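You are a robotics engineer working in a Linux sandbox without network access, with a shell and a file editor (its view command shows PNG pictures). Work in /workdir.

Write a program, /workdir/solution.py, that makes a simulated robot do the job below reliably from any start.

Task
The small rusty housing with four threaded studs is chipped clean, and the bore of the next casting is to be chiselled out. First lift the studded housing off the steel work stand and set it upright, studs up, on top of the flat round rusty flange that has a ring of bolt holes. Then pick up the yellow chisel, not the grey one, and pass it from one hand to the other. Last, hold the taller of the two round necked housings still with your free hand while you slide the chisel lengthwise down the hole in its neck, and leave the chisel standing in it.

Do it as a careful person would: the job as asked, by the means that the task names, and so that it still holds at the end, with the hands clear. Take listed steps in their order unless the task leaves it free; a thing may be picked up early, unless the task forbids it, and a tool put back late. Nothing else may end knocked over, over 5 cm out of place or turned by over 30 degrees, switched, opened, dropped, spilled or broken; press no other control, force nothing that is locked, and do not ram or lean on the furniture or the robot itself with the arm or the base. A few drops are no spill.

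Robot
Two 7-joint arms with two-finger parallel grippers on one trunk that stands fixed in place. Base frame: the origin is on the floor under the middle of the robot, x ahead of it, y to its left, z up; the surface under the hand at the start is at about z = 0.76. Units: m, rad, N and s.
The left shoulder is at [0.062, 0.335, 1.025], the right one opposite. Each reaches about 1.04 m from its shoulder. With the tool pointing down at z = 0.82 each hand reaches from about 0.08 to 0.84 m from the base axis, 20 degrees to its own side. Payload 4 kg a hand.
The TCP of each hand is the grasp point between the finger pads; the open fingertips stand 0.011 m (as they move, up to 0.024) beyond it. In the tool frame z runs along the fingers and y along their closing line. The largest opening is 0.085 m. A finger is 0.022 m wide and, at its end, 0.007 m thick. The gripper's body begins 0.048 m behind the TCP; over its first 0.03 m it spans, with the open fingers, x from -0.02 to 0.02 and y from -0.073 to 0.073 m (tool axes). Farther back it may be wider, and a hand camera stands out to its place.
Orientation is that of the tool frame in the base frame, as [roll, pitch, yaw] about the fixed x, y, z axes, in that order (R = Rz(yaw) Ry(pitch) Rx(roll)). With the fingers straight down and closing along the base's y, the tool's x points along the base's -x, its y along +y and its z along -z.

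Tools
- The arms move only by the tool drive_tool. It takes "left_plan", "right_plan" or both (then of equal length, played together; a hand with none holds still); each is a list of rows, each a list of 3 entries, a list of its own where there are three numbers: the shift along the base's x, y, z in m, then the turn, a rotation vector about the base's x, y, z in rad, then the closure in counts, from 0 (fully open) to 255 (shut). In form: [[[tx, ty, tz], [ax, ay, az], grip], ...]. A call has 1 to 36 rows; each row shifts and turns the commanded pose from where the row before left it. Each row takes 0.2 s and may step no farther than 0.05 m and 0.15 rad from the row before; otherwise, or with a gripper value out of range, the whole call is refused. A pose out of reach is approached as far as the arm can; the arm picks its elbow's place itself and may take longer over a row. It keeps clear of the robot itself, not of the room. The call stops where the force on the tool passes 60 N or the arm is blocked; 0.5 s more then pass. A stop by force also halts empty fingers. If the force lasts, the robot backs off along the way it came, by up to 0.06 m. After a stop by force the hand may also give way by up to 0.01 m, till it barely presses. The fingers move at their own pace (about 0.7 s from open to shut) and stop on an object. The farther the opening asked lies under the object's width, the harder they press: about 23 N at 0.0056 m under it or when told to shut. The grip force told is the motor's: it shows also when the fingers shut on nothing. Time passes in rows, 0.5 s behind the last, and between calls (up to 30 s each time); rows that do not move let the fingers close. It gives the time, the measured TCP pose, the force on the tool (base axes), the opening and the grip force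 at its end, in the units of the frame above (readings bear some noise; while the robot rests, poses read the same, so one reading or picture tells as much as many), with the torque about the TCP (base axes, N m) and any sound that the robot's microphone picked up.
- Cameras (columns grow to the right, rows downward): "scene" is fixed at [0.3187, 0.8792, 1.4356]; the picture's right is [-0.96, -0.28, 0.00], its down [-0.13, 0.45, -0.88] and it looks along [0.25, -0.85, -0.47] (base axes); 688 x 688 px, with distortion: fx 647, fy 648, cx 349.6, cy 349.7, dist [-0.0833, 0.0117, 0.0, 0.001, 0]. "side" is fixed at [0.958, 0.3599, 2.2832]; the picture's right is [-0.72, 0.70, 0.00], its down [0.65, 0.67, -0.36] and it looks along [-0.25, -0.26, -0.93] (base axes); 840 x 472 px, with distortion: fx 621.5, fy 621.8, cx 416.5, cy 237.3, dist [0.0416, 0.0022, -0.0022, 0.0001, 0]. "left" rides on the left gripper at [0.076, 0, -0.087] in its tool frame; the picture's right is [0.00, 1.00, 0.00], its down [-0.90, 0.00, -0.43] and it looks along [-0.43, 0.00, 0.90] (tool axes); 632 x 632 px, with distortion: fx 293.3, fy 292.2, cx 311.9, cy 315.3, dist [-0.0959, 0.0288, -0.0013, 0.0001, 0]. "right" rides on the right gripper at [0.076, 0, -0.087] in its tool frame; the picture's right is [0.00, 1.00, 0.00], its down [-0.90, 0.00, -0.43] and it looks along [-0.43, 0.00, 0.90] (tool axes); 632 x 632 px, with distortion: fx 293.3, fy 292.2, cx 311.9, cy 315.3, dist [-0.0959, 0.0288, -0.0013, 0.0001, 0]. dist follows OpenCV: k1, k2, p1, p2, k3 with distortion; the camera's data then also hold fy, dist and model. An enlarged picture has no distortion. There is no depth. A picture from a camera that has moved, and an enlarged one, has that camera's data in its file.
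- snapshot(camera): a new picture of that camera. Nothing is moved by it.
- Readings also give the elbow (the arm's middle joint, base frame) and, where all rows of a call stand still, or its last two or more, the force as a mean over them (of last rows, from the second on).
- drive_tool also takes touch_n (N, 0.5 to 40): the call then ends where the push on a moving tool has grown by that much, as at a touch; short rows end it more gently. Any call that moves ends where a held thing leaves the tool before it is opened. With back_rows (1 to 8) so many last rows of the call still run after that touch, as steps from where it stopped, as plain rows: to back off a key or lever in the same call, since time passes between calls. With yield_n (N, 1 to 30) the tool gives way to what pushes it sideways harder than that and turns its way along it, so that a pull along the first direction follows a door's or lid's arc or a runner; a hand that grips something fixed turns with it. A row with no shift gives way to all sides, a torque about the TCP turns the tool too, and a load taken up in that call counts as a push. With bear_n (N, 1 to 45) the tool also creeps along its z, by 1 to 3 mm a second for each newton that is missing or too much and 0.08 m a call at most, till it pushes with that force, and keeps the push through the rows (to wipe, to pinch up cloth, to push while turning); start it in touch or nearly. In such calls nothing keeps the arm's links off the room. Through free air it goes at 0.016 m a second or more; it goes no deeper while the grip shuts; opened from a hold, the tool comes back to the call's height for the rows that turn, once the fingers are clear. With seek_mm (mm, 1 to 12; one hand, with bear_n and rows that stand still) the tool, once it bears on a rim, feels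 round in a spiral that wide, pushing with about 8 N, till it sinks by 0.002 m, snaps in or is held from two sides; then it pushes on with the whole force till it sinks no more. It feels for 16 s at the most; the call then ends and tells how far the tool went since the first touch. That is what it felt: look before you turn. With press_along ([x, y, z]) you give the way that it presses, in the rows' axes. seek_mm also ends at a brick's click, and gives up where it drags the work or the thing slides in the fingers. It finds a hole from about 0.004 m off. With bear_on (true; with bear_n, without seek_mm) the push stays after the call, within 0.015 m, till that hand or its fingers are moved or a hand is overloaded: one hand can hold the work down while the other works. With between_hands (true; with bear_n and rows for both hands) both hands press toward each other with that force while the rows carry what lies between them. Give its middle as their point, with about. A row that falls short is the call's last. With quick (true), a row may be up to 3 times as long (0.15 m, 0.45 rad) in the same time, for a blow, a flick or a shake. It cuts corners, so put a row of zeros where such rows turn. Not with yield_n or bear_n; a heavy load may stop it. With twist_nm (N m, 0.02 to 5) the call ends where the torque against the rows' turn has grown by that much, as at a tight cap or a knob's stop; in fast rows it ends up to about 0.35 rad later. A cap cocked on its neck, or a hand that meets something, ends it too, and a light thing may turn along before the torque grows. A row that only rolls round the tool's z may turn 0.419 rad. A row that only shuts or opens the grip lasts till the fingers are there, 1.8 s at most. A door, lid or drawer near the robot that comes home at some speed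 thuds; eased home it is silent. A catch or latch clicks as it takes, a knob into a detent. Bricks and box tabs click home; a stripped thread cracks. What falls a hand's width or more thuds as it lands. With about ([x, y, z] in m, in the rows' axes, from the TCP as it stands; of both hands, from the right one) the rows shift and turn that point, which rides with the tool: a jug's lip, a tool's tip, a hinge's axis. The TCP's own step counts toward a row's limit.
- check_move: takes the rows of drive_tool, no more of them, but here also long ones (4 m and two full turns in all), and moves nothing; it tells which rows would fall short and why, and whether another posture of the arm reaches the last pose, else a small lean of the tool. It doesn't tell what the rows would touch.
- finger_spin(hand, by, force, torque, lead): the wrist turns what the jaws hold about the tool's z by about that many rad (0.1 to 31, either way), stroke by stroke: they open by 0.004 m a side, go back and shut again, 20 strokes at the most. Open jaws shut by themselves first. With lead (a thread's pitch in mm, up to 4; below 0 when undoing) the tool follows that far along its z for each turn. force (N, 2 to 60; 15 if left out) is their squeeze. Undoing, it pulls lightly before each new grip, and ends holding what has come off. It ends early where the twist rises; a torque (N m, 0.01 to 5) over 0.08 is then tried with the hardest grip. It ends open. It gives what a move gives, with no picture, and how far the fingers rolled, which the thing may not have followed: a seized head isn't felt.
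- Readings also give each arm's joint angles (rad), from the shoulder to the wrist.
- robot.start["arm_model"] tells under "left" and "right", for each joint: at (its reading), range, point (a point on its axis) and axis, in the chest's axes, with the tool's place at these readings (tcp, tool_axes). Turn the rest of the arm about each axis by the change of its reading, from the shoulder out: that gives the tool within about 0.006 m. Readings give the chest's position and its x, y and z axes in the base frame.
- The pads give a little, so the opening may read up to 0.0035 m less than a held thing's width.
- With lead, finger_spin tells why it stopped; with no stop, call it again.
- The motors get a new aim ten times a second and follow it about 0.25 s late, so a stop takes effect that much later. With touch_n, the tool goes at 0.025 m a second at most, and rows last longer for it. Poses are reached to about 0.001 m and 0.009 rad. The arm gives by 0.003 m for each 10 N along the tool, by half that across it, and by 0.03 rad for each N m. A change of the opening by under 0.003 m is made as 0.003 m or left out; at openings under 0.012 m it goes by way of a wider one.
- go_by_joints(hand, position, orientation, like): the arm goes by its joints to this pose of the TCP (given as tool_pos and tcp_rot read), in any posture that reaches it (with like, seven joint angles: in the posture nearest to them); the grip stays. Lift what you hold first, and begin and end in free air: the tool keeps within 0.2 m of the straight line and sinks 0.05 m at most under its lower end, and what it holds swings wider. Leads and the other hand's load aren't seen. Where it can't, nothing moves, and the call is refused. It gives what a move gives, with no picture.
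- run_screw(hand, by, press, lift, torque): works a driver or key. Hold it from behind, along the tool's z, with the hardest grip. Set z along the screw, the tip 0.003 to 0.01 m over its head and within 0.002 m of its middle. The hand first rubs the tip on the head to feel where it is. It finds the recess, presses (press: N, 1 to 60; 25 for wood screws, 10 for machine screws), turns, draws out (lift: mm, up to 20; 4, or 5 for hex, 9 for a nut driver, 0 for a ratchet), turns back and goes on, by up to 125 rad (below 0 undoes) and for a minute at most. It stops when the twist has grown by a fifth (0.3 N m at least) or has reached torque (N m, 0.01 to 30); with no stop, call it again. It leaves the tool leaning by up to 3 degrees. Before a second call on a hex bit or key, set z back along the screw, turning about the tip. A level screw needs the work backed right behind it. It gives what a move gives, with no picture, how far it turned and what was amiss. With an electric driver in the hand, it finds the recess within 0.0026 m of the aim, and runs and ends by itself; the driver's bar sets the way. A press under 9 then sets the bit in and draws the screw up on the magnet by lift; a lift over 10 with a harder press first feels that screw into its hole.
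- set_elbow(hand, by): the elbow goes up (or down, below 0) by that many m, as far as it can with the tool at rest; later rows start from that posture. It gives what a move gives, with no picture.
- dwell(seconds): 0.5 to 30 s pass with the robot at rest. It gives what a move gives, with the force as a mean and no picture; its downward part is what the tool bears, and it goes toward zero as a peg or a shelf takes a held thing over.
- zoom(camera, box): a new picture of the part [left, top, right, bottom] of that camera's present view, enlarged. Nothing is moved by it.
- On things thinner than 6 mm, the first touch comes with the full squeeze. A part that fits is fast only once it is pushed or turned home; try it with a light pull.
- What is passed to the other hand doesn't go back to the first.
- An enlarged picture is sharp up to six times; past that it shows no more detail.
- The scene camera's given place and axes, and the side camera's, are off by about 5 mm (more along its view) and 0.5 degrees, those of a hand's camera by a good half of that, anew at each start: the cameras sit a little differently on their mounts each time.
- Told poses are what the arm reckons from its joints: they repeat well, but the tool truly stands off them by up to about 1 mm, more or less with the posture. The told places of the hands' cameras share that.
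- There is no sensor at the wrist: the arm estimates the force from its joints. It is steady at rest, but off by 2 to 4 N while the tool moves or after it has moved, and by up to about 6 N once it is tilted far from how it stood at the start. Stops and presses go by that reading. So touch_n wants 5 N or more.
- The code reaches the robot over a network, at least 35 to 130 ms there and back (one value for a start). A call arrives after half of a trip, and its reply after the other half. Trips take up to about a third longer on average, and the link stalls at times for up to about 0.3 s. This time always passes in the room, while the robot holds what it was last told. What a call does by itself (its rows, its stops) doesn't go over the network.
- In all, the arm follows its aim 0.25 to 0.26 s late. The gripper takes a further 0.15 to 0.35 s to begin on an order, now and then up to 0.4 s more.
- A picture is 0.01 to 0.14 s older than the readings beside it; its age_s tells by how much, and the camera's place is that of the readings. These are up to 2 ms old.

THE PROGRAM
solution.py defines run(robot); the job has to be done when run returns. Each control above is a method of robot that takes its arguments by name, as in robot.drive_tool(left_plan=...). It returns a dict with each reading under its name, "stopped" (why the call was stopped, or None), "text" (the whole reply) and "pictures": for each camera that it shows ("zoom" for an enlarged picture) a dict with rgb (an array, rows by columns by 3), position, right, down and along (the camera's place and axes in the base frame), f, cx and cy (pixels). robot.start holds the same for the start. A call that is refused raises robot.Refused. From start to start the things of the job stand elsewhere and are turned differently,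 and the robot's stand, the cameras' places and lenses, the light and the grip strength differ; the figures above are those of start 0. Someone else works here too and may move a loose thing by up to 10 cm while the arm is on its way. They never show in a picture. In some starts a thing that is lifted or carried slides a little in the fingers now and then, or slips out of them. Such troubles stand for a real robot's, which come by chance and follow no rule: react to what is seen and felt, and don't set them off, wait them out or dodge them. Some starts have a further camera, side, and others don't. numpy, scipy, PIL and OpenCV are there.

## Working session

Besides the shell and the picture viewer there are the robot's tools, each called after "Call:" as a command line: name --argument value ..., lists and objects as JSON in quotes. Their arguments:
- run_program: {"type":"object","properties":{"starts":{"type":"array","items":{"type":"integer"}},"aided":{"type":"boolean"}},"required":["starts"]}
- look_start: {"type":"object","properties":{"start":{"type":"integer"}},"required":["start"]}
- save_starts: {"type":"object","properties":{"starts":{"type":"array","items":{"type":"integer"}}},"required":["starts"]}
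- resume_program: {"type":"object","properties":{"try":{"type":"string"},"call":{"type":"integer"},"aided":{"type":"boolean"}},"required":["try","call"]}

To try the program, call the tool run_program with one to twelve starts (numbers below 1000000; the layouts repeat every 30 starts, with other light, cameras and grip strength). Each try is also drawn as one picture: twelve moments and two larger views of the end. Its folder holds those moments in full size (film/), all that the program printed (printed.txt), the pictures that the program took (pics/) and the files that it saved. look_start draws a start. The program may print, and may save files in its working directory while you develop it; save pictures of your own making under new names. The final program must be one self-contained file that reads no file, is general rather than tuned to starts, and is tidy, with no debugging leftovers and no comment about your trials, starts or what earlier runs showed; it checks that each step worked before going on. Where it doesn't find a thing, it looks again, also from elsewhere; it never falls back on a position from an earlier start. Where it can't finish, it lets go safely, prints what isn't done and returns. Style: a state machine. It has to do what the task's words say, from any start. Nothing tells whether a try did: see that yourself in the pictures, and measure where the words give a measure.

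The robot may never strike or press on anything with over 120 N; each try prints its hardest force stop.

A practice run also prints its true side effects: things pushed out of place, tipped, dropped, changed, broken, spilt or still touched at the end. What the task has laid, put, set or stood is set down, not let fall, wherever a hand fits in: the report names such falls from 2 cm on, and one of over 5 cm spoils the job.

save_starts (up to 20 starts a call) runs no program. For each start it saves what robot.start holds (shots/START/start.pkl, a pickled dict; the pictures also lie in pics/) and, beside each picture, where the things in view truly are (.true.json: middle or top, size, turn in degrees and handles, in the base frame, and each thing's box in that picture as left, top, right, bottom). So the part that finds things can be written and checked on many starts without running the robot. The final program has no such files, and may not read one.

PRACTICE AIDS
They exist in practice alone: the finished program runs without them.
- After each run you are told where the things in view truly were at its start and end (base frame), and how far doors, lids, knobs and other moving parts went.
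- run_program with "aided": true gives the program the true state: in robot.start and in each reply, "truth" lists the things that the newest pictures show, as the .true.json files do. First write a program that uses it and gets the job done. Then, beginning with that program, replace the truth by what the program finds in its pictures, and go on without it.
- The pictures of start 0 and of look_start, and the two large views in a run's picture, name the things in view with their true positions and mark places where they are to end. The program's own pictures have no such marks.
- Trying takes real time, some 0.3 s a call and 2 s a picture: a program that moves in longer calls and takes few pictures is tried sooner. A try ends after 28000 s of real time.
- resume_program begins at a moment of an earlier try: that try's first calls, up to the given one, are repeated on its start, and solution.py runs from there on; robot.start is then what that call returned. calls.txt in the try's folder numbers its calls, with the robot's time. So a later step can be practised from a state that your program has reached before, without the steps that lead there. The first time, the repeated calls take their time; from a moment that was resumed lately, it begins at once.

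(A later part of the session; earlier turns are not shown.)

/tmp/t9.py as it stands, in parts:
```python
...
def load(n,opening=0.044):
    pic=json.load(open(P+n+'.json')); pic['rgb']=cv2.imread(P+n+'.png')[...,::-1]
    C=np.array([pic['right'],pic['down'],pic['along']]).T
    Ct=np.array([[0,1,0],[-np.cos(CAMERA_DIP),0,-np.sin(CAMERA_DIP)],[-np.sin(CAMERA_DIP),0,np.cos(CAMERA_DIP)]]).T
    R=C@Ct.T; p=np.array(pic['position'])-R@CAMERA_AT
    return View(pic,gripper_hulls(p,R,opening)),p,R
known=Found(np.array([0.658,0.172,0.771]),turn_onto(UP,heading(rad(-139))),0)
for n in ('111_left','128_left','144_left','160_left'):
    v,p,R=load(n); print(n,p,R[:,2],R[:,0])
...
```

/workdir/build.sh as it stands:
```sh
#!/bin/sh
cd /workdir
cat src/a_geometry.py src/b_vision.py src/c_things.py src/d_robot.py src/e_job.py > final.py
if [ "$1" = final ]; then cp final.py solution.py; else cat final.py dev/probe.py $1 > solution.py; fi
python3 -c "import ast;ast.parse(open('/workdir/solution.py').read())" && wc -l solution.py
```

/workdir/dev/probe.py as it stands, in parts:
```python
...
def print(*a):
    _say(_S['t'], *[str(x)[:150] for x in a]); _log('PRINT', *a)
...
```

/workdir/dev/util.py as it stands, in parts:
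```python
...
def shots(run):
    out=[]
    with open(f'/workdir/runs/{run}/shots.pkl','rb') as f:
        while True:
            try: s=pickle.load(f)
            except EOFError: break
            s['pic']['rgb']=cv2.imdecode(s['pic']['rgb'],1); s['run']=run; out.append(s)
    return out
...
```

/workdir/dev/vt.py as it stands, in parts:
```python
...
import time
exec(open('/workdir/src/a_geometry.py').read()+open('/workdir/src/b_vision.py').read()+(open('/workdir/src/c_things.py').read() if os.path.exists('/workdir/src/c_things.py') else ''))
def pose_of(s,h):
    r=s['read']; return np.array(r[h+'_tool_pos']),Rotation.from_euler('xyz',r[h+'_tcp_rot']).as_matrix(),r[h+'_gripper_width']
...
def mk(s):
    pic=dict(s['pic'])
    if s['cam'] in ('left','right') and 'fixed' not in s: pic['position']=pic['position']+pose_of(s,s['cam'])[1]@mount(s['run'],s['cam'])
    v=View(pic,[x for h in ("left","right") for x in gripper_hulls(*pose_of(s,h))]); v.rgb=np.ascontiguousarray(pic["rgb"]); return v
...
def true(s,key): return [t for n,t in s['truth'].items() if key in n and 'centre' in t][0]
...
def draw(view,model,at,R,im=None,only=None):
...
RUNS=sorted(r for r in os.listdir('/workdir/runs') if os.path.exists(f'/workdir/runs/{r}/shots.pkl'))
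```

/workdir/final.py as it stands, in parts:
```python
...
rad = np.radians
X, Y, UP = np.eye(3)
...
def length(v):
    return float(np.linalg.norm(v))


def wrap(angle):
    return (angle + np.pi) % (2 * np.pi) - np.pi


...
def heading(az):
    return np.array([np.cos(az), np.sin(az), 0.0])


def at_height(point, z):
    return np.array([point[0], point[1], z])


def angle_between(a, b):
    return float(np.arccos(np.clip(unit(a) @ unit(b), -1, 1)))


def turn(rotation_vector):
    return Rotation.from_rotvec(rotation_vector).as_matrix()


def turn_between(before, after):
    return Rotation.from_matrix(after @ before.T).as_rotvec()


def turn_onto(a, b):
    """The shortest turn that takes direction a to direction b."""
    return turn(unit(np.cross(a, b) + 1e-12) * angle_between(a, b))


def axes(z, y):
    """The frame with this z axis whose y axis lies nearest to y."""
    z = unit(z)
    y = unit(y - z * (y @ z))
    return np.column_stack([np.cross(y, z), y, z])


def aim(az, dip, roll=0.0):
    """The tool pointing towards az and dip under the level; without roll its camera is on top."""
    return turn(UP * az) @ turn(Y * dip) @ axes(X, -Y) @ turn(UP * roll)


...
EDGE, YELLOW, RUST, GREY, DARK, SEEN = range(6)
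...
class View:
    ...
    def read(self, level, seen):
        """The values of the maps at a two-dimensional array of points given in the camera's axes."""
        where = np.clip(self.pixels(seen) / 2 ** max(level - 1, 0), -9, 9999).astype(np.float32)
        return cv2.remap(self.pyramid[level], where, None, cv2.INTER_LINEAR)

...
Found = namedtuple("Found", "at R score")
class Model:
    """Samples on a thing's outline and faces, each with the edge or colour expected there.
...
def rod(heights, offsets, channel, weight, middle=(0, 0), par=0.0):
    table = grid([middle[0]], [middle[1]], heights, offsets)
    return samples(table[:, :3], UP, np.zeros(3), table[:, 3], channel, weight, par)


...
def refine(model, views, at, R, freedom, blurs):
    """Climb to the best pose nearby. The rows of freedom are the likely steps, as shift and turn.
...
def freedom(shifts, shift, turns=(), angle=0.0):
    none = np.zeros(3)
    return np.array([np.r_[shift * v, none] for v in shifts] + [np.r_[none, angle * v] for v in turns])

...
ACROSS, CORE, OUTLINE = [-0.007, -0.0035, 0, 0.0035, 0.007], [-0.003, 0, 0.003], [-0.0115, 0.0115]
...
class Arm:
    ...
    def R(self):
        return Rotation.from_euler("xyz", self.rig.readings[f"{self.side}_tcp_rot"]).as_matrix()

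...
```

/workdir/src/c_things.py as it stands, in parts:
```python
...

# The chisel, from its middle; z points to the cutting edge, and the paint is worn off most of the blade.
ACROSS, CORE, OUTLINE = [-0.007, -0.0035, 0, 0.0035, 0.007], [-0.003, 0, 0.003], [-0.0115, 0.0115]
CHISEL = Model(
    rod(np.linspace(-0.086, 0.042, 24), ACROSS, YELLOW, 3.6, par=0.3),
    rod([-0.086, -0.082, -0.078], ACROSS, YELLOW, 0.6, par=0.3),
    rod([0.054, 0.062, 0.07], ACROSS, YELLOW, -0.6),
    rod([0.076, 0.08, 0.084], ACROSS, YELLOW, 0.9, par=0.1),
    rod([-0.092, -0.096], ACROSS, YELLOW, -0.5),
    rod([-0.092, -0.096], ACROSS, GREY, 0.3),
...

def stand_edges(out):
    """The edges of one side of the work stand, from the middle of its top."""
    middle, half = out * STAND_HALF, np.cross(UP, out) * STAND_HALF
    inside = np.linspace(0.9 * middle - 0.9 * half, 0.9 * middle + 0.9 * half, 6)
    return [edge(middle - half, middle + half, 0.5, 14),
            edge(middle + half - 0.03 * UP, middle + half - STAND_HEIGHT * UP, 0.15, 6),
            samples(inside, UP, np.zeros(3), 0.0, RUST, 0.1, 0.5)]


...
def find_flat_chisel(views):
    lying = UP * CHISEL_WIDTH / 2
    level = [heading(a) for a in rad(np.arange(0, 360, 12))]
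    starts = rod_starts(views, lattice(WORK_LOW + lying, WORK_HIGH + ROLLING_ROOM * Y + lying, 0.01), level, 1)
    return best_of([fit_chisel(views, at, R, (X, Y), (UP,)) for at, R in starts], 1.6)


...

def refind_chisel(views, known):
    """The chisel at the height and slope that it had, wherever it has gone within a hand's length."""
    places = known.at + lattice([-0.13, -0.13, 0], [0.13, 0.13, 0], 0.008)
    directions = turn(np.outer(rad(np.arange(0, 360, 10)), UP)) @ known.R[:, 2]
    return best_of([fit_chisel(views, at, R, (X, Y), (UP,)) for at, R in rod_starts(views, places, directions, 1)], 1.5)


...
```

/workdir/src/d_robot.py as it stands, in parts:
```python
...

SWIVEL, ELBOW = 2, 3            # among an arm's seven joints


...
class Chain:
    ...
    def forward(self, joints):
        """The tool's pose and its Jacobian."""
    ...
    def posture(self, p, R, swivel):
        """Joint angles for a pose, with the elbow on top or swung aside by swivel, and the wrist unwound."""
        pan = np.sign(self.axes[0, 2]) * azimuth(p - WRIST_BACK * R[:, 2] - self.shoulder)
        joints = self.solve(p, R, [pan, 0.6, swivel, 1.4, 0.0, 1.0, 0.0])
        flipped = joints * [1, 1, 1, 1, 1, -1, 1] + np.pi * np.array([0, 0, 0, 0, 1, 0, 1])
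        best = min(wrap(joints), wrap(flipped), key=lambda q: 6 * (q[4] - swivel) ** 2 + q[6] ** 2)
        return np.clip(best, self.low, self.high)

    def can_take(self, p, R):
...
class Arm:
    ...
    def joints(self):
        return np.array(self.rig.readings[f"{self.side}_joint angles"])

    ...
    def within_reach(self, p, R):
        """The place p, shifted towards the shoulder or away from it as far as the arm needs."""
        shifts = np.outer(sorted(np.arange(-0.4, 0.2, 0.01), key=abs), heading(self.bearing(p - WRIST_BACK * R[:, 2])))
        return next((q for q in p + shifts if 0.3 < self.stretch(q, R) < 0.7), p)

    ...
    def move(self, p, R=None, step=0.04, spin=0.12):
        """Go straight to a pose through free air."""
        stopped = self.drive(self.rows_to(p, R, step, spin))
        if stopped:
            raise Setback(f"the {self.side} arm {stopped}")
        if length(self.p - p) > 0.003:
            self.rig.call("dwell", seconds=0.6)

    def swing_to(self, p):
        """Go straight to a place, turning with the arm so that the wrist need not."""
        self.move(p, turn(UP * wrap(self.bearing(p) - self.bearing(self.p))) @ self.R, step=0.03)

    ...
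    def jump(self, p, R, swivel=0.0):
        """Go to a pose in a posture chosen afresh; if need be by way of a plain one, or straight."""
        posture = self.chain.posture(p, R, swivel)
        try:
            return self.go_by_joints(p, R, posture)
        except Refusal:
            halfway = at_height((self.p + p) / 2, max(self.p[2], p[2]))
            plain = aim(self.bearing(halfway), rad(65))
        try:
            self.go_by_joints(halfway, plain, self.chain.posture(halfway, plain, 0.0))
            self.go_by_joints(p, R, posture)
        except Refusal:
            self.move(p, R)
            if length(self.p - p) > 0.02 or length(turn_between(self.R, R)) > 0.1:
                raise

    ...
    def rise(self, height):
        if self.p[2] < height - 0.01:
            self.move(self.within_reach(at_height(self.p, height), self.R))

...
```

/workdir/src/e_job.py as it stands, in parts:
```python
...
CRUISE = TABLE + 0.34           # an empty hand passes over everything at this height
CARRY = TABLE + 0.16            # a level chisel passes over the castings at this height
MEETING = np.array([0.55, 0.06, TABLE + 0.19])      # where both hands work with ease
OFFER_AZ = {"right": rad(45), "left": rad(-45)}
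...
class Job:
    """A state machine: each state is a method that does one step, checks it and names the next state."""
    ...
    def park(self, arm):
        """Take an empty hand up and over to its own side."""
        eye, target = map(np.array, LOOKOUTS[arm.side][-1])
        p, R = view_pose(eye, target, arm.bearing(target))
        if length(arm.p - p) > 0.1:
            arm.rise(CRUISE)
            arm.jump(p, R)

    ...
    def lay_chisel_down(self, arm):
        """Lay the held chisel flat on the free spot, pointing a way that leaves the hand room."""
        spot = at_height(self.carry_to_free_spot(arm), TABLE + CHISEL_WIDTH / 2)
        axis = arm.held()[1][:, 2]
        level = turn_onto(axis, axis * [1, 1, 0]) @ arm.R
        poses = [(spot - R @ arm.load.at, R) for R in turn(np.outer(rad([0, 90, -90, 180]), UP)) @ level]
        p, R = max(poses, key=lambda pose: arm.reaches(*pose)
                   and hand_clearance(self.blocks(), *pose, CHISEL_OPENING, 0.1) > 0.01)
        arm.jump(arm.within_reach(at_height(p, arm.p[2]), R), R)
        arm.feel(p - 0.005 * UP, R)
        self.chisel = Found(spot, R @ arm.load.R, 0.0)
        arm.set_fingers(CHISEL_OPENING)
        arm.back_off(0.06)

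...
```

View /workdir/view/a.png

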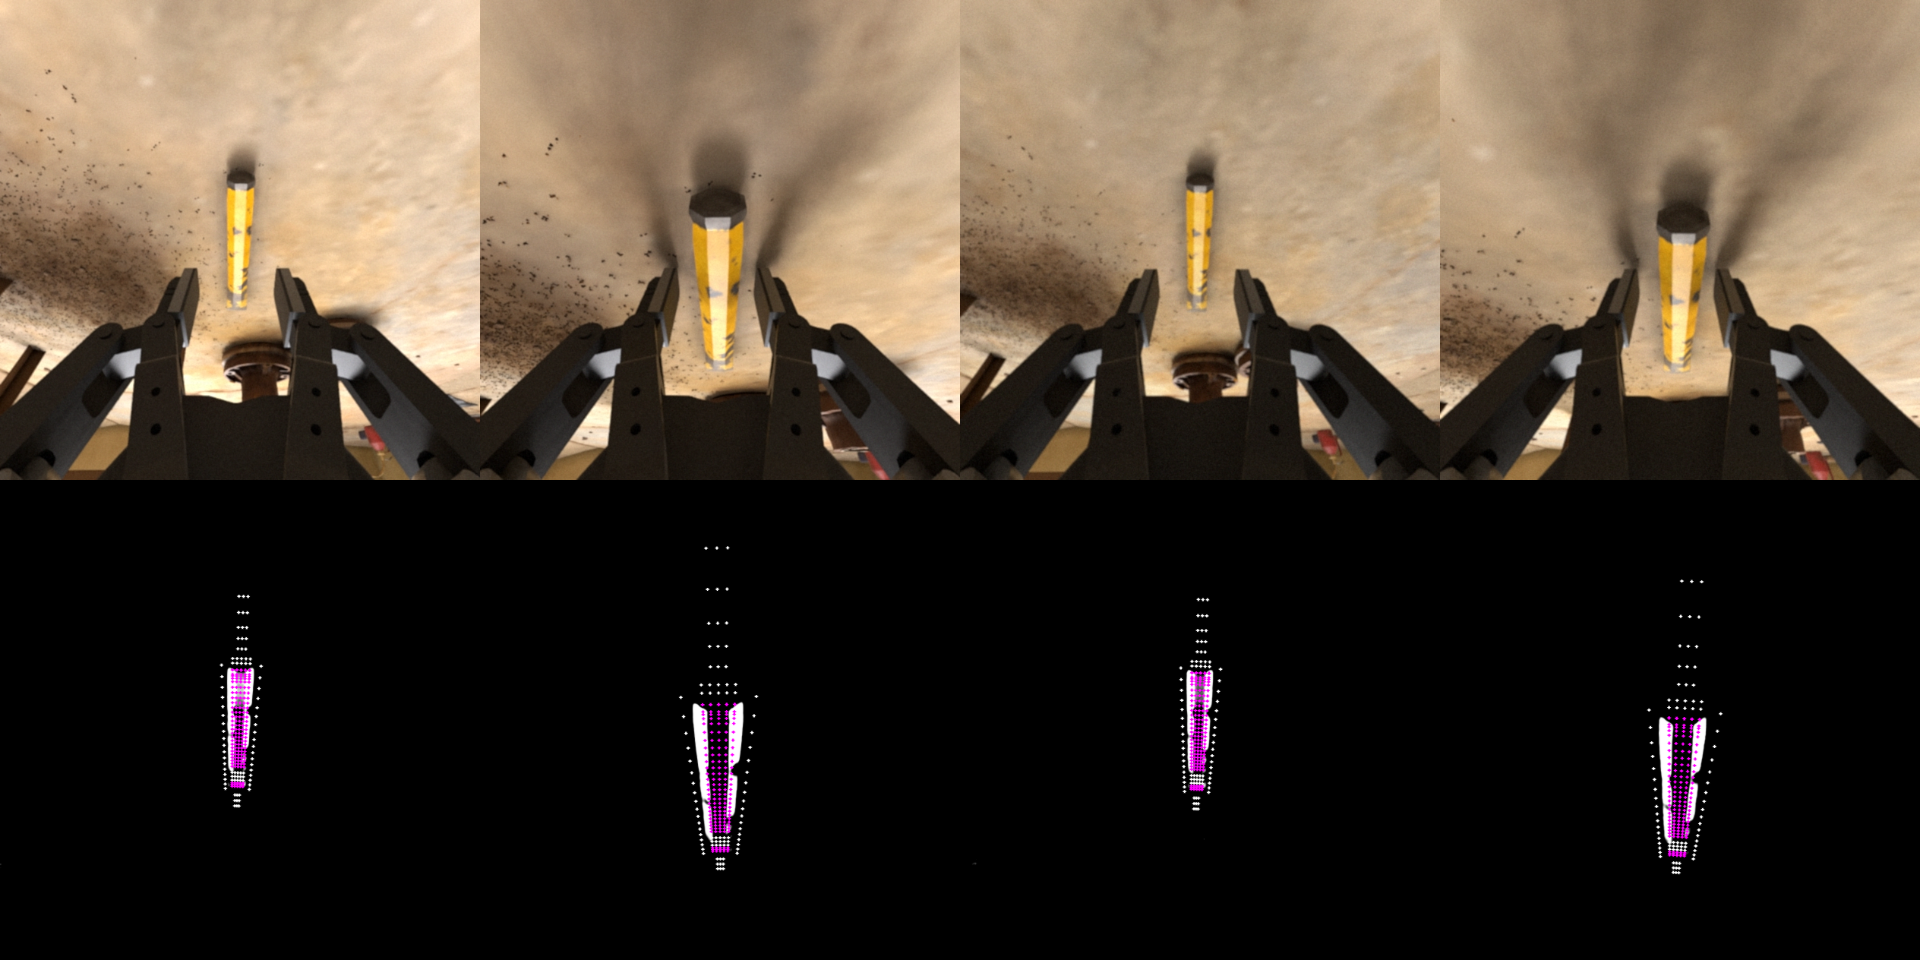

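```bash
cd /workdir && cat > /tmp/t11.py <<'EOF'
exec(open('/workdir/dev/vt.py').read())
np.set_printoptions(precision=3,suppress=True,linewidth=200)
def model(AC, AC2=None):
    AC2=AC2 or AC
    return Model(
    rod(np.linspace(-0.086, 0.042, 24), AC, YELLOW, 3.6, par=0.3),
    rod([-0.086, -0.082, -0.078], AC, YELLOW, 0.6, par=0.3),
    rod([0.054, 0.062, 0.07], AC2, YELLOW, -0.6),
    rod([0.076, 0.08, 0.084], AC2, YELLOW, 0.9, par=0.1),
    rod([-0.092, -0.096], AC2, YELLOW, -0.5),
    rod([-0.092, -0.096], AC2, GREY, 0.3),
    rod([-0.14, -0.13, -0.12, -0.112, -0.104, 0.105, 0.12, 0.135], CORE, YELLOW, -3.5),
    rod(np.linspace(-0.09, 0.09, 18), [-0.016, 0.016], YELLOW, -2.0),
    rod(np.linspace(-0.096, 0.04, 20), OUTLINE, EDGE, 0.8, par=0.2),
    rod([-0.135, -0.125, -0.115, -0.105], OUTLINE, EDGE, -0.5),
    rod([-0.1, -0.091, -0.089], AC2, EDGE, -0.7))
A0=[-0.007,-0.0035,0,0.0035,0.007]
M=[model(A0),model([-0.008,0,0.008],A0),model([-0.0085,-0.007,0,0.007,0.0085],A0),model([-0.0085,-0.007,-0.002,0.002,0.007,0.0085],A0)]
rows=[]
for r in RUNS:
    if not r[:3] in ('025','026','027','028','030'): continue
    for s in shots(r):
        if s['tag']!='grip_chisel' or not s['truth']: continue
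        t=true(s,'yellow')
        if abs(t['centre'][2]-0.771)>0.004: continue
        v=mk(s); at=np.array(t['centre']); R=turn_onto(UP,heading(rad(t['yaw'])))
        d=length(pose_of(s,s['cam'])[0]-at)
        if d>0.16: continue
        out=[]
        for m in M:
            f=refine(m,[v],at,R,freedom((X,Y),0.001,(UP,),0.01),(0.0015,0.001))
            e=(f.at-at)@R
            out+= [f.score,length(e[:2]),abs(e[2])]
        rows.append((r,s['call'],pose_of(s,s['cam'])[0][2],out))
O=np.array([x[3] for x in rows]); z=np.array([x[2] for x in rows])
for name,sel in (('far',z>0.81),('near',z<=0.81)):
    print(name,sel.sum())
    for k in range(len(M)):
        print(' ',k,'score pct',np.percentile(O[sel,3*k],[0,2,10,50,100]),'side',np.percentile(O[sel,3*k+1],[50,95,100])*1000,'along',np.percentile(O[sel,3*k+2],[50,95,100])*1000)
for i in np.argsort(O[:,0])[:14]: print(rows[i][0],rows[i][1],round(rows[i][2],3),O[i,::3])
print()
for i in np.argsort(O[:,3])[:8]: print(rows[i][0],rows[i][1],round(rows[i][2],3),O[i,::3])
EOF
time python3 /tmp/t11.py
```

```text
far 130
  0 score pct [0.816 1.496 2.939 3.897 4.355] side [0.857 2.618 3.535] along [1.579 5.825 8.549]
  1 score pct [1.801 2.009 3.133 3.946 4.435] side [0.782 2.375 3.229] along [1.518 5.868 8.498]
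  2 score pct [2.218 2.459 3.282 3.919 4.387] side [0.766 2.359 3.   ] along [1.533 5.846 8.419]
  3 score pct [1.741 2.085 3.209 3.923 4.396] side [0.769 2.475 3.267] along [1.527 5.833 8.621]
near 125
  0 score pct [0.183 0.655 1.565 3.164 3.741] side [0.676 2.084 2.937] along [ 1.901  8.333 15.879]
  1 score pct [1.301 1.538 2.038 3.173 3.764] side [0.755 1.972 2.777] along [ 1.678  7.865 16.061]
  2 score pct [1.307 1.713 2.304 3.14  3.728] side [0.688 1.967 2.761] along [ 1.878  7.906 15.753]
  3 score pct [1.12  1.526 2.053 3.164 3.739] side [0.639 1.984 2.743] along [ 1.748  8.223 16.044]
030_start97 136 0.788 [0.183 1.301 1.526 1.12 ]
030_start92 103 0.788 [0.616 1.586 1.992 1.517]
030_start97 121 0.788 [0.642 1.613 2.021 1.544]
030_start97 89 0.787 [0.669 1.654 2.093 1.609]
030_start99 89 0.788 [0.708 1.494 2.063 1.58 ]
030_start91 147 0.789 [0.725 1.767 2.213 1.714]
030_start97 133 0.866 [0.816 1.801 2.218 1.741]
030_start101 89 0.789 [0.856 1.756 2.22  1.726]
030_start102 89 0.788 [0.925 1.785 2.261 1.778]
030_start95 89 0.788 [0.968 1.786 2.256 1.778]
027_start78 90 0.788 [1.064 1.972 2.401 1.909]
030_start92 100 0.874 [1.345 1.98  2.387 1.973]
030_start97 118 0.875 [1.46  1.979 2.468 2.087]
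030_start99 86 0.874 [1.521 2.03  2.447 2.083]

030_start97 136 0.788 [0.183 1.301 1.526 1.12 ]
026_start61 50 0.786 [1.563 1.396 1.307 1.383]
030_start99 89 0.788 [0.708 1.494 2.063 1.58 ]
030_start92 103 0.788 [0.616 1.586 1.992 1.517]
025_start33 50 0.786 [1.522 1.589 1.58  1.537]
030_start97 121 0.788 [0.642 1.613 2.021 1.544]
030_start97 89 0.787 [0.669 1.654 2.093 1.609]
030_start101 89 0.789 [0.856 1.756 2.22  1.726]
real	1m1.388s
user	1m1.394s
sys	0m1.232s
```

```bash
cd /workdir && python3 - <<'EOF'
p='src/c_things.py'; s=open(p).read()
old=s[s.index('# The chisel, from its middle;'):s.index('    rod([0.054, 0.062, 0.07]')]
new='''# The chisel, from its middle; z points to the cutting edge, and the paint is worn off most of the blade.
# Glare can bleach the facet that faces the camera, so the shank's colour is read mainly on its flanks.
ACROSS, CORE, OUTLINE = [-0.007, -0.0035, 0, 0.0035, 0.007], [-0.003, 0, 0.003], [-0.0115, 0.0115]
FLANKS = [-0.0085, -0.007, 0, 0.007, 0.0085]
CHISEL = Model(
    rod(np.linspace(-0.086, 0.042, 24), FLANKS, YELLOW, 3.6, par=0.3),
    rod([-0.086, -0.082, -0.078], FLANKS, YELLOW, 0.6, par=0.3),
'''
s=s.replace(old,new); open(p,'w').write(s)
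EOF
cat > /tmp/t12.py <<'EOF'
exec(open('/workdir/dev/vt.py').read())
np.set_printoptions(precision=3,suppress=True,linewidth=200)
NEW=CHISEL
src=open('/workdir/src/c_things.py').read()
exec(src[src.index('CHISEL = Model('):src.index('def stand_edges')].replace('FLANKS','ACROSS')); OLD=CHISEL
def err(f,t):
    if f is None: return [-9,9,9,9]
    at=np.array(t['centre']); R=turn_onto(UP,heading(rad(t['yaw']))); e=(f.at-at)@R
    return [f.score,length(e[:2]),abs(e[2]),np.degrees(angle_between(f.R[:,2],R[:,2]))]
res={}
for r in RUNS:
    if not r[:3] in sys.argv[1:]: continue
    S=shots(r)
    if not S[0]['truth']: continue
    groups=[('survey',[s for s in S if s['tag']=='survey'][:6])]
    F=[s for s in S if s['tag']=='find_chisel']
    groups+=[('find',F[i:i+2]) for i in range(0,len(F)-1) if i==0 or F[i]['call']-F[i-1]['call']>4]
    groups+=[('refind',[s]) for s in S if s['tag']=='grip_chisel' and pose_of(s,s['cam'])[0][2]>0.81]
    for name,G in groups:
        t=true(G[-1],'yellow')
        if abs(t['centre'][2]-0.771)>0.004: continue
        V=[mk(s) for s in G]; out=[]
        if name=='refind' and length(pose_of(G[0],G[0]['cam'])[0]-t['centre'])>0.16: continue
        for CHISEL in (OLD,NEW):
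            if name=='refind': f=refind_chisel(V,Found(np.array(t['centre'])+[0.01,0.005,0],turn_onto(UP,heading(rad(t['yaw']+7))),0))
            else: f=find_flat_chisel(V)
            out+=err(f,t)
        res.setdefault(name,[]).append(out)
        if max(out[1],out[5])>0.006 or max(out[3],out[7])>5: print(r,name,G[0]['call'],np.array(out))
for name,O in res.items():
    O=np.array(O); print(name,len(O))
    for k in (0,4): print('  ',np.percentile(O[:,k],[0,10,50]),*[np.percentile(O[:,k+j],[50,95,100])*m for j,m in ((1,1000),(2,1000),(3,1))])
EOF
(python3 /tmp/t12.py 025 027 > /tmp/o1 2>&1 &  python3 /tmp/t12.py 026 028 030 > /tmp/o2 2>&1; wait); cat /tmp/o1 /tmp/o2; ./build.sh; python3 /tmp/t9.py
```

```text
survey 18
   [2.399 2.663 3.973] [0.855 3.191 4.18 ] [2.998 6.948 9.809] [0.566 1.175 1.289]
   [2.382 2.541 3.812] [0.674 3.281 3.967] [2.935 6.881 8.951] [0.437 0.803 0.883]
find 20
   [3.278 3.562 3.818] [2.48  4.779 4.848] [3.384 6.562 7.571] [0.804 1.585 1.799]
   [3.397 3.528 3.817] [2.573 4.565 4.833] [3.27  6.502 7.277] [0.618 1.1   1.332]
refind 40
   [2.104 3.362 3.893] [1.008 2.715 3.37 ] [1.597 5.309 7.627] [0.656 1.306 1.473]
   [2.907 3.478 3.902] [1.002 2.643 3.005] [1.578 5.381 7.536] [0.806 1.469 1.609]
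030_start92 refind 100 [-9.     9.     9.     9.     2.388  0.     0.002  0.545]
030_start97 refind 118 [-9.     9.     9.     9.     2.468  0.     0.003  1.033]
030_start97 refind 133 [-9.     9.     9.     9.     2.218  0.     0.003  0.482]
survey 28
   [2.662 3.333 3.908] [1.46  3.467 3.996] [2.621 7.571 8.868] [0.542 1.009 1.015]
   [2.649 3.106 3.725] [1.493 3.339 3.726] [2.594 7.552 8.633] [0.315 0.825 1.003]
find 59
   [2.594 3.34  3.803] [1.203 3.108 4.523] [3.05  7.69  9.876] [0.654 1.599 2.473]
   [2.678 3.21  3.767] [1.171 3.035 4.387] [2.793 7.517 9.705] [0.47  1.345 2.371]
refind 90
   [-9.     2.546  3.921] [   0.763    2.991 9000.   ] [   1.6     8.41 9000.  ] [0.554 1.39  9.   ]
   [2.218 3.038 3.931] [0.619 1.948 2.994] [1.574 5.883 8.421] [0.718 1.413 1.656]
1527 solution.py
111_left [0.613 0.122 0.866] [ 0.371  0.337 -0.865] [-0.64  -0.582 -0.501]
  start [0.672 0.186 0.771] [-0.755 -0.656  0.   ] -> [0.67  0.184 0.771] [-0.753 -0.658  0.   ] 2.06
  start [0.712 0.218 0.771] [ 0.629  0.777 -0.   ] -> [0.67  0.184 0.771] [-0.753 -0.658  0.   ] 2.06
  local [0.67  0.184 0.771] [-0.753 -0.659  0.   ] 2.06
  fit from known [0.67  0.184 0.771] [-0.753 -0.658  0.   ] 2.06 True
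128_left [0.611 0.122 0.866] [ 0.372  0.335 -0.866] [-0.643 -0.579 -0.5  ]
  start [0.672 0.186 0.771] [-0.755 -0.656  0.   ] -> [0.67  0.183 0.771] [-0.753 -0.658  0.   ] 2.04
  start [0.712 0.218 0.771] [ 0.629  0.777 -0.   ] -> [0.67  0.183 0.771] [-0.753 -0.658  0.   ] 2.04
  local [0.67  0.183 0.771] [-0.753 -0.658  0.   ] 2.04
  fit from known [0.67  0.183 0.771] [-0.753 -0.658  0.   ] 2.04 True
144_left [0.611 0.122 0.866] [ 0.371  0.336 -0.866] [-0.638 -0.585 -0.5  ]
  start [0.672 0.186 0.771] [-0.755 -0.656  0.   ] -> [0.671 0.184 0.771] [-0.754 -0.657  0.   ] 2.04
  start [0.712 0.218 0.771] [ 0.629  0.777 -0.   ] -> [0.671 0.184 0.771] [-0.754 -0.657  0.   ] 2.04
  local [0.67  0.183 0.771] [-0.754 -0.657  0.   ] 2.04
  fit from known [0.671 0.184 0.771] [-0.754 -0.657  0.   ] 2.04 True
160_left [0.612 0.122 0.866] [ 0.373  0.339 -0.863] [-0.639 -0.581 -0.504]
  start [0.672 0.186 0.771] [-0.755 -0.656  0.   ] -> [0.67  0.183 0.771] [-0.753 -0.657  0.   ] 2.0
  start [0.712 0.218 0.771] [ 0.629  0.777 -0.   ] -> [0.67  0.183 0.771] [-0.753 -0.658  0.   ] 2.0
  local [0.67  0.183 0.771] [-0.753 -0.659  0.   ] 2.0
  fit from known [0.67  0.183 0.771] [-0.753 -0.657  0.   ] 2.0 True
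```

```bash
cd /workdir && cat > /tmp/t13.py <<'EOF'
exec(open('/workdir/dev/vt.py').read())
src=open('/tmp/t9.py').read()
exec(src[src.index('np.set_print'):src.index("for n in ('111")])
v,p,R=load('111_left'); v.rgb=cv2.imread(P+'111_left.png')[...,::-1].copy()
f=refind_chisel([v],known)
y=(np.dstack([v.pyramid[0][...,2]]*3)*255).astype(np.uint8)
cv2.imwrite('view/a.png',np.hstack([v.rgb,draw(v,CHISEL,f.at,f.R,im=y.copy(),only=[1]),draw(v,CHISEL,known.at,known.R,im=y.copy(),only=[1])])[...,::-1])
EOF
python3 /tmp/t13.py; ls runs/029_start9038; grep -i -m5 "yellow" runs/029_start9038/*.txt | cut -c1-300
```

```text
calls.txt
film
film.png
pics
printed.txt
solution.py
```

View /workdir/view/a.png

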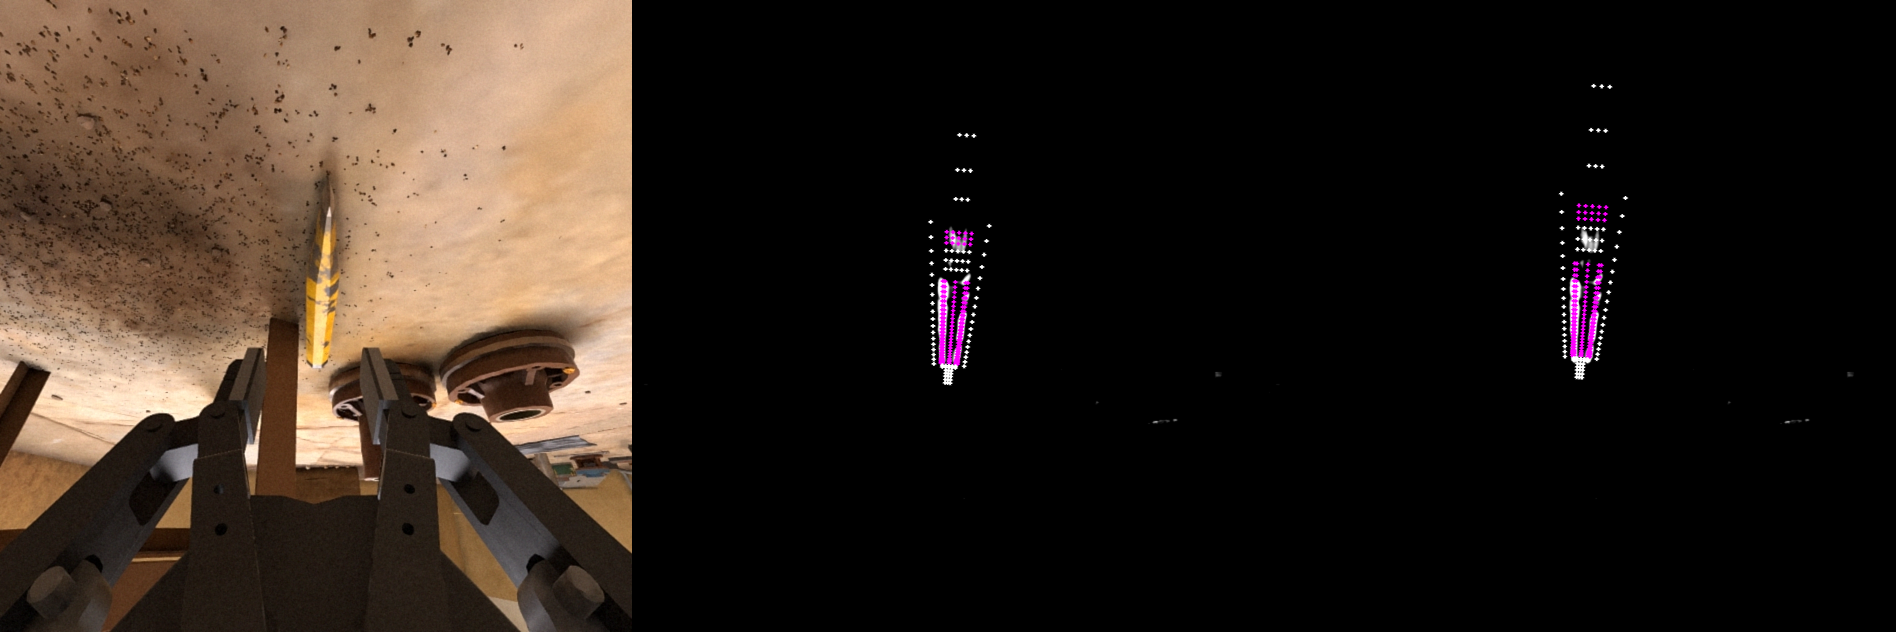

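```bash
cd /workdir && grep -n "^==\|PRINT\|OUT-OF" runs/030_start91/log.txt | cut -c1-220 | sed -n 10,70p
```

```text
84:== find_chisel
94:== grip_chisel
108:PRINT grip_chisel: the chisel slipped out of the right hand
109:== recover
113:== find_chisel
123:== grip_chisel
137:== raise_chisel
141:== inspect_chisel
147:== pass_chisel
154:== hold_casting
158:PRINT hold_casting: the chisel slipped out of the left hand
159:== recover
165:== find_chisel
176:== grip_chisel
190:== raise_chisel
194:PRINT raise_chisel: the chisel slipped out of the left hand
195:== recover
199:== find_chisel
209:== grip_chisel
223:== raise_chisel
227:== inspect_chisel
233:== hold_casting
236:PRINT hold_casting: the chisel slipped out of the left hand
237:== recover
242:== find_chisel
253:== grip_chisel
267:== raise_chisel
269:#182 405.6 drive[24] left [0.521, 0.089, 0.92] F[-1.2, 0.2, -5.2] w0.0221 q[-2.0, -1.5, -0.9, 1.6, -1.6, 2.1, -3.1] e[0.24, -0.05, 1.03] OUT-OF-REACH 
270:PRINT raise_chisel: go_by_joints was refused: it found no way there; nothing moved
271:== recover
272:#183 406.6 drive[5] left [0.521, 0.09, 0.957] F[0.5, -0.3, -7.4] w0.0221 q[-2.0, -1.4, -0.9, 1.6, -1.5, 2.0, -3.1] e[0.24, -0.05, 1.07] OUT-OF-REACH 
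274:== raise_chisel
276:#188 409.5 drive[17] left [0.521, 0.089, 0.956] F[0.5, 0.6, -6.8] w0.0221 q[-2.0, -1.4, -0.9, 1.6, -1.5, 2.0, -3.1] e[0.24, -0.05, 1.07] OUT-OF-REACH 
277:PRINT raise_chisel: go_by_joints was refused: it found no way there; nothing moved
278:== recover
279:#189 410.5 drive[4] left [0.521, 0.09, 0.992] F[1.3, 0.4, -0.5] w0.0 q[-2.0, -1.4, -0.9, 1.5, -1.5, 2.1, -3.1] e[0.24, -0.04, 1.1] OUT-OF-REACH HEARD : thud
281:PRINT recover: the chisel slipped out of the left hand
282:== recover
284:#191 412.8 drive[5] left [0.513, 0.092, 1.021] F[0.5, 1.7, -0.6] w0.0249 q[-2.0, -1.3, -0.9, 1.5, -1.4, 2.1, -3.1] e[0.23, -0.04, 1.14] OUT-OF-REACH 
286:#193 414.8 drive[2] left [0.513, 0.095, 1.041] F[-0.2, 1.2, -1.6] w0.0249 q[-2.0, -1.3, -0.9, 1.5, -1.4, 2.1, -3.1] e[0.23, -0.03, 1.15] OUT-OF-REACH 
288:== find_chisel
289:#195 416.7 drive[2] left [0.512, 0.095, 1.049] F[-1.4, 1.3, 0.0] w0.0249 q[-2.0, -1.2, -0.9, 1.4, -1.4, 2.1, -3.1] e[0.23, -0.03, 1.16] OUT-OF-REACH 
300:== grip_chisel
314:== raise_chisel
318:== inspect_chisel
324:== hold_casting
327:PRINT hold_casting: the chisel slipped out of the left hand
328:== recover
333:== find_chisel
344:== grip_chisel
358:PRINT grip_chisel: the chisel slipped out of the left hand
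359:== recover
363:== find_chisel
373:== grip_chisel
387:== raise_chisel
391:PRINT raise_chisel: the chisel slipped out of the left hand
392:== recover
396:== find_chisel
406:== grip_chisel
420:== raise_chisel
426:== inspect_chisel
```

```bash
cd /workdir && sed -n 242,300p runs/030_start91/log.txt | cut -c1-200; python3 - <<'EOF'
import pickle,numpy as np
st=pickle.load(open('/workdir/shots/0/start.pkl','rb'))
for s in ('left','right'):
    m=st['arm_model'][s]; print(s,np.round(m['range'],2).tolist()); 
EOF
```

```text
== find_chisel
#163 362.7 go_by right [0.437, -0.368, 1.168] F[0.5, 3.2, 0.8] w0.0851 q[-0.3, -0.2, 0.0, 1.8, -0.3, 1.1, 0.4] e[-0.02, -0.31, 1.44]  
#164 364.2 drive[1] left [0.529, 0.145, 1.099] F[0.7, 3.3, 4.4] w0.0848 q[-1.1, 0.8, -1.6, 2.3, -0.1, -0.3, 1.0] e[0.19, 0.61, 1.32]  
#165 372.2 go_by left [0.412, 0.025, 1.129] F[0.2, 2.0, 0.6] w0.0848 q[0.9, 0.1, -0.1, 1.7, 0.6, 1.0, -0.8] e[0.08, 0.31, 1.44]  
#166 372.2 snapshot left
#167 377.4 go_by left [0.508, 0.203, 1.129] F[1.3, 1.5, 2.9] w0.0848 q[0.0, 0.1, 0.1, 1.7, -0.6, 1.0, 0.8] e[0.08, 0.33, 1.45]  
#168 377.4 snapshot left
   find_standing_chisel -> None | true [0.474, 0.121, 0.771] y-28.0 t180 (0.3s)
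   find_flat_chisel -> [0.471 0.123 0.771] z[ 0.88 -0.47 -0.  ] s3.80 | true [0.474, 0.121, 0.771] y-28.0 t180 (0.6s)
   find_propped_chisel -> None | true [0.474, 0.121, 0.771] y-28.0 t180 (0.1s)
   find_loose_chisel -> [0.471 0.123 0.771] z[ 0.88 -0.47 -0.  ] s3.80 | true [0.474, 0.121, 0.771] y-28.0 t180 (0.7s)
== grip_chisel
#169 389.3 go_by left [0.404, 0.159, 1.1] F[1.8, 1.1, -1.2] w0.0848 q[-1.3, -0.3, -1.4, 1.7, -0.4, 1.2, -2.7] e[0.02, 0.22, 1.43]  
#170 390.9 drive[1] left [0.404, 0.158, 1.1] F[2.0, 1.3, -0.9] w0.044 q[-1.3, -0.3, -1.4, 1.7, -0.4, 1.2, -2.7] e[0.02, 0.22, 1.43]  
#171 392.7 drive[6] left [0.407, 0.157, 0.876] F[2.3, 1.8, 0.5] w0.044 q[-1.9, -0.5, -2.1, 2.2, -0.9, 0.6, -2.2] e[0.12, 0.14, 1.4]  
#172 392.7 snapshot left
   refind_chisel -> [0.478 0.119 0.771] z[ 0.88 -0.48 -0.  ] s3.60 | true [0.474, 0.121, 0.771] y-28.0 t180 (0.3s)
#173 394.3 drive[3] left [0.426, 0.148, 0.826] F[-0.1, 0.9, 1.4] w0.044 q[-2.1, -0.6, -2.2, 2.2, -1.1, 0.6, -1.9] e[0.17, 0.11, 1.37]  
#174 396.5 drive[8] touch left [0.434, 0.142, 0.788] F[0.2, 1.3, 0.7] w0.044 q[-2.2, -0.7, -2.4, 2.2, -1.3, 0.5, -1.8] e[0.21, 0.1, 1.35]  
#175 396.5 snapshot left
   refind_chisel -> [0.479 0.118 0.771] z[ 0.88 -0.47  0.  ] s2.33 | true [0.474, 0.121, 0.771] y-28.0 t180 (0.3s)
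   chisel_still_there -> True | true [0.474, 0.121, 0.771] y-28.0 t180 (0.4s)
#176 398.7 drive[1] left [0.434, 0.142, 0.788] F[-0.6, 4.0, 1.4] w0.0221 q[-2.2, -0.7, -2.4, 2.2, -1.4, 0.5, -1.8] e[0.2, 0.1, 1.35]  
#177 399.9 drive[2] left [0.434, 0.142, 0.809] F[0.8, 1.3, -5.6] w0.0221 q[-2.1, -0.7, -2.3, 2.2, -1.2, 0.6, -1.9] e[0.19, 0.1, 1.36]  
#178 401.0 drive[3] left [0.433, 0.141, 0.919] F[0.0, 1.1, -5.6] w0.0221 q[-1.9, -0.5, -1.9, 2.0, -0.8, 0.8, -2.3] e[0.11, 0.13, 1.39]  
== raise_chisel
#179 402.4 drive[4] left [0.523, 0.088, 0.92] F[-0.6, 0.4, -2.9] w0.0221 q[-2.0, -0.7, -2.1, 1.7, -0.9, 1.0, -2.3] e[0.17, 0.08, 1.35]  
#182 405.6 drive[24] left [0.521, 0.089, 0.92] F[-1.2, 0.2, -5.2] w0.0221 q[-2.0, -1.5, -0.9, 1.6, -1.6, 2.1, -3.1] e[0.24, -0.05, 1.03] OUT-OF-REACH 
PRINT raise_chisel: go_by_joints was refused: it found no way there; nothing moved
== recover
#183 406.6 drive[5] left [0.521, 0.09, 0.957] F[0.5, -0.3, -7.4] w0.0221 q[-2.0, -1.4, -0.9, 1.6, -1.5, 2.0, -3.1] e[0.24, -0.05, 1.07] OUT-OF-REACH 
#184 407.8 dwell right [0.438, -0.368, 1.168] F[-0.1, 2.3, 0.7] w0.0851 q[-0.3, -0.2, 0.0, 1.8, -0.3, 1.1, 0.4] e[-0.02, -0.31, 1.44]  
== raise_chisel
#185 408.5 drive[1] left [0.521, 0.089, 0.956] F[0.5, 0.9, -7.0] w0.0221 q[-2.0, -1.4, -0.9, 1.6, -1.5, 2.0, -3.1] e[0.24, -0.05, 1.07]  
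#188 409.5 drive[17] left [0.521, 0.089, 0.956] F[0.5, 0.6, -6.8] w0.0221 q[-2.0, -1.4, -0.9, 1.6, -1.5, 2.0, -3.1] e[0.24, -0.05, 1.07] OUT-OF-REACH 
PRINT raise_chisel: go_by_joints was refused: it found no way there; nothing moved
== recover
#189 410.5 drive[4] left [0.521, 0.09, 0.992] F[1.3, 0.4, -0.5] w0.0 q[-2.0, -1.4, -0.9, 1.5, -1.5, 2.1, -3.1] e[0.24, -0.04, 1.1] OUT-OF-REACH HEARD : thud
stopped in ro stopped in row 3 (left hand): the held thing left the tool; the commanded p
PRINT recover: the chisel slipped out of the left hand
== recover
#190 411.7 drive[1] left [0.521, 0.09, 0.992] F[1.1, 1.1, -0.4] w0.0249 q[-2.0, -1.4, -0.9, 1.5, -1.5, 2.1, -3.1] e[0.24, -0.04, 1.1]  
#191 412.8 drive[5] left [0.513, 0.092, 1.021] F[0.5, 1.7, -0.6] w0.0249 q[-2.0, -1.3, -0.9, 1.5, -1.4, 2.1, -3.1] e[0.23, -0.04, 1.14] OUT-OF-REACH 
#192 414.0 dwell right [0.437, -0.368, 1.168] F[-0.6, 2.2, 1.5] w0.0851 q[-0.3, -0.2, 0.0, 1.8, -0.3, 1.1, 0.4] e[-0.02, -0.31, 1.44]  
#193 414.8 drive[2] left [0.513, 0.095, 1.041] F[-0.2, 1.2, -1.6] w0.0249 q[-2.0, -1.3, -0.9, 1.5, -1.4, 2.1, -3.1] e[0.23, -0.03, 1.15] OUT-OF-REACH 
#194 415.9 dwell right [0.438, -0.368, 1.168] F[-0.6, 2.5, 0.9] w0.0851 q[-0.3, -0.2, 0.0, 1.8, -0.3, 1.1, 0.4] e[-0.02, -0.31, 1.44]  
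== find_chisel
#195 416.7 drive[2] left [0.512, 0.095, 1.049] F[-1.4, 1.3, 0.0] w0.0249 q[-2.0, -1.2, -0.9, 1.4, -1.4, 2.1, -3.1] e[0.23, -0.03, 1.16] OUT-OF-REACH 
#196 417.9 dwell right [0.438, -0.368, 1.168] F[-0.4, 2.0, 0.6] w0.0851 q[-0.3, -0.2, 0.0, 1.8, -0.3, 1.1, 0.4] e[-0.02, -0.31, 1.44]  
#197 419.6 drive[1] left [0.512, 0.095, 1.05] F[-1.4, 1.0, 0.1] w0.0848 q[-2.0, -1.2, -0.9, 1.4, -1.4, 2.1, -3.1] e[0.23, -0.03, 1.16]  
#198 428.1 go_by left [0.394, 0.041, 1.129] F[1.1, 3.8, -0.4] w0.0848 q[0.8, 0.0, -0.3, 1.8, 0.6, 1.0, -0.8] e[0.07, 0.33, 1.45]  
#199 428.1 snapshot left
#200 433.6 go_by left [0.488, 0.222, 1.129] F[0.0, 1.4, 0.8] w0.0848 q[0.2, 0.0, 0.3, 1.8, -0.6, 1.0, 0.8] e[0.06, 0.34, 1.45]  
#201 433.6 snapshot left
   find_standing_chisel -> None | true [0.572, 0.082, 0.771] y6.0 t180 (0.3s)
   find_flat_chisel -> [0.571 0.082 0.771] z[ 0.99  0.12 -0.  ] s3.54 | true [0.572, 0.082, 0.771] y6.0 t180 (0.6s)
   find_propped_chisel -> None | true [0.572, 0.082, 0.771] y6.0 t180 (0.0s)
   find_loose_chisel -> [0.571 0.082 0.771] z[ 0.99  0.12 -0.  ] s3.54 | true [0.572, 0.082, 0.771] y6.0 t180 (0.6s)
== grip_chisel
left [[-3.05, 3.05], [-2.2, 2.2], [-3.05, 3.05], [0.03, 2.53], [-3.05, 3.05], [-2.04, 2.04], [-3.05, 3.05]]
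right [[-3.05, 3.05], [-2.2, 2.2], [-3.05, 3.05], [0.03, 2.53], [-3.05, 3.05], [-2.04, 2.04], [-3.05, 3.05]]
```

```bash
cd /workdir && grep -l "housing slipped" runs/*/printed.txt | xargs -I{} sh -c 'echo {} $(grep -c INJECT {})'; ls runs | wc -l; grep -l "chisel slipped" runs/*/printed.txt | wc -l
python3 - <<'EOF'
p='src/d_robot.py'; s=open(p).read()
s=s.replace('''SWIVEL, ELBOW = 2, 3            # among an arm's seven joints
''','''SWIVEL, ELBOW, ROLL = 2, 3, 6   # among an arm's seven joints
ROLL_RESERVE = 0.2              # a posture chosen afresh leaves the last joint this much way
''')
s=s.replace('''        best = min(wrap(joints), wrap(flipped), key=lambda q: 6 * (q[4] - swivel) ** 2 + q[6] ** 2)
        return np.clip(best, self.low, self.high)
''','''        best = min(wrap(joints), wrap(flipped), key=lambda q: 6 * (q[4] - swivel) ** 2 + q[ROLL] ** 2)
        reserve = ROLL_RESERVE * np.eye(7)[ROLL]
        return np.clip(best, self.low + reserve, self.high - reserve)
''')
s=s.replace('''        """Go to a pose in a posture chosen afresh; if need be by way of a plain one, or straight."""
        posture = self.chain.posture(p, R, swivel)
''','''        """Go to a pose in a posture chosen afresh; if need be by way of a plain one, or straight.

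        Any roll that this posture cannot give is left to the next straight move.
        """
        posture = self.chain.posture(p, R, swivel)
        R = axes(R[:, 2], self.chain.forward(posture)[1][:, 1])
''')
open(p,'w').write(s)
p='src/e_job.py'; s=open(p).read()
s=s.replace("rad([0, 90, -90, 180])","rad([90, -90, 0, 180])")
open(p,'w').write(s)
EOF
cat > dev/rolltest.py <<'EOF'

def run(robot):
    job = Job(robot)
    job.park(job.right); job.park(job.left)
    for arm, at, yaws in ((job.left, (0.474, 0.121), (-40, -34, -30, -26, -22, -16)), (job.left, (0.55, 0.06), (-35, -30, -25)), (job.right, (0.46, -0.12), (20, 25, 29, 34))):
        for yaw in yaws:
            axis = heading(rad(yaw)); square = axes(-UP, np.cross(UP, axis))
            lean, along = (15, -0.045) if arm is job.left else (0, 0)
            R = square @ turn(-Y * rad(lean)); p = np.r_[at, 0.83] + along * axis
            try:
                arm.rise(CRUISE)
                arm.jump(arm.within_reach(at_height(p - 0.1 * R[:, 2], CRUISE), R), R); q0 = arm.joints
                arm.move(arm.within_reach(p - 0.05 * R[:, 2], R), R)
                arm.move(p, R, step=0.02); q1 = arm.joints; e = length(arm.p - p), length(turn_between(arm.R, R))
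                arm.rise(CARRY)
                az = OFFER_AZ[arm.side]; place = at_height(MEETING - 0.04 * heading(az), CARRY)
                arm.swing_to(place); q2 = arm.joints
                arm.jump(place, aim(az, np.pi / 2))
                print(arm.side, yaw, q0.round(1), q1.round(1), np.round(e, 3), q2.round(1), arm.joints.round(1))
            except Setback as s: print(yaw, s)
        job.park(arm)
EOF
./build.sh dev/rolltest.py
```

```text
runs/011_start13/printed.txt 0
runs/013_start15/printed.txt 0
runs/018_start8/printed.txt 1
runs/018_start9/printed.txt 1
runs/019_start2/printed.txt 1
runs/019_start3/printed.txt 1
189
73
1554 solution.py
```

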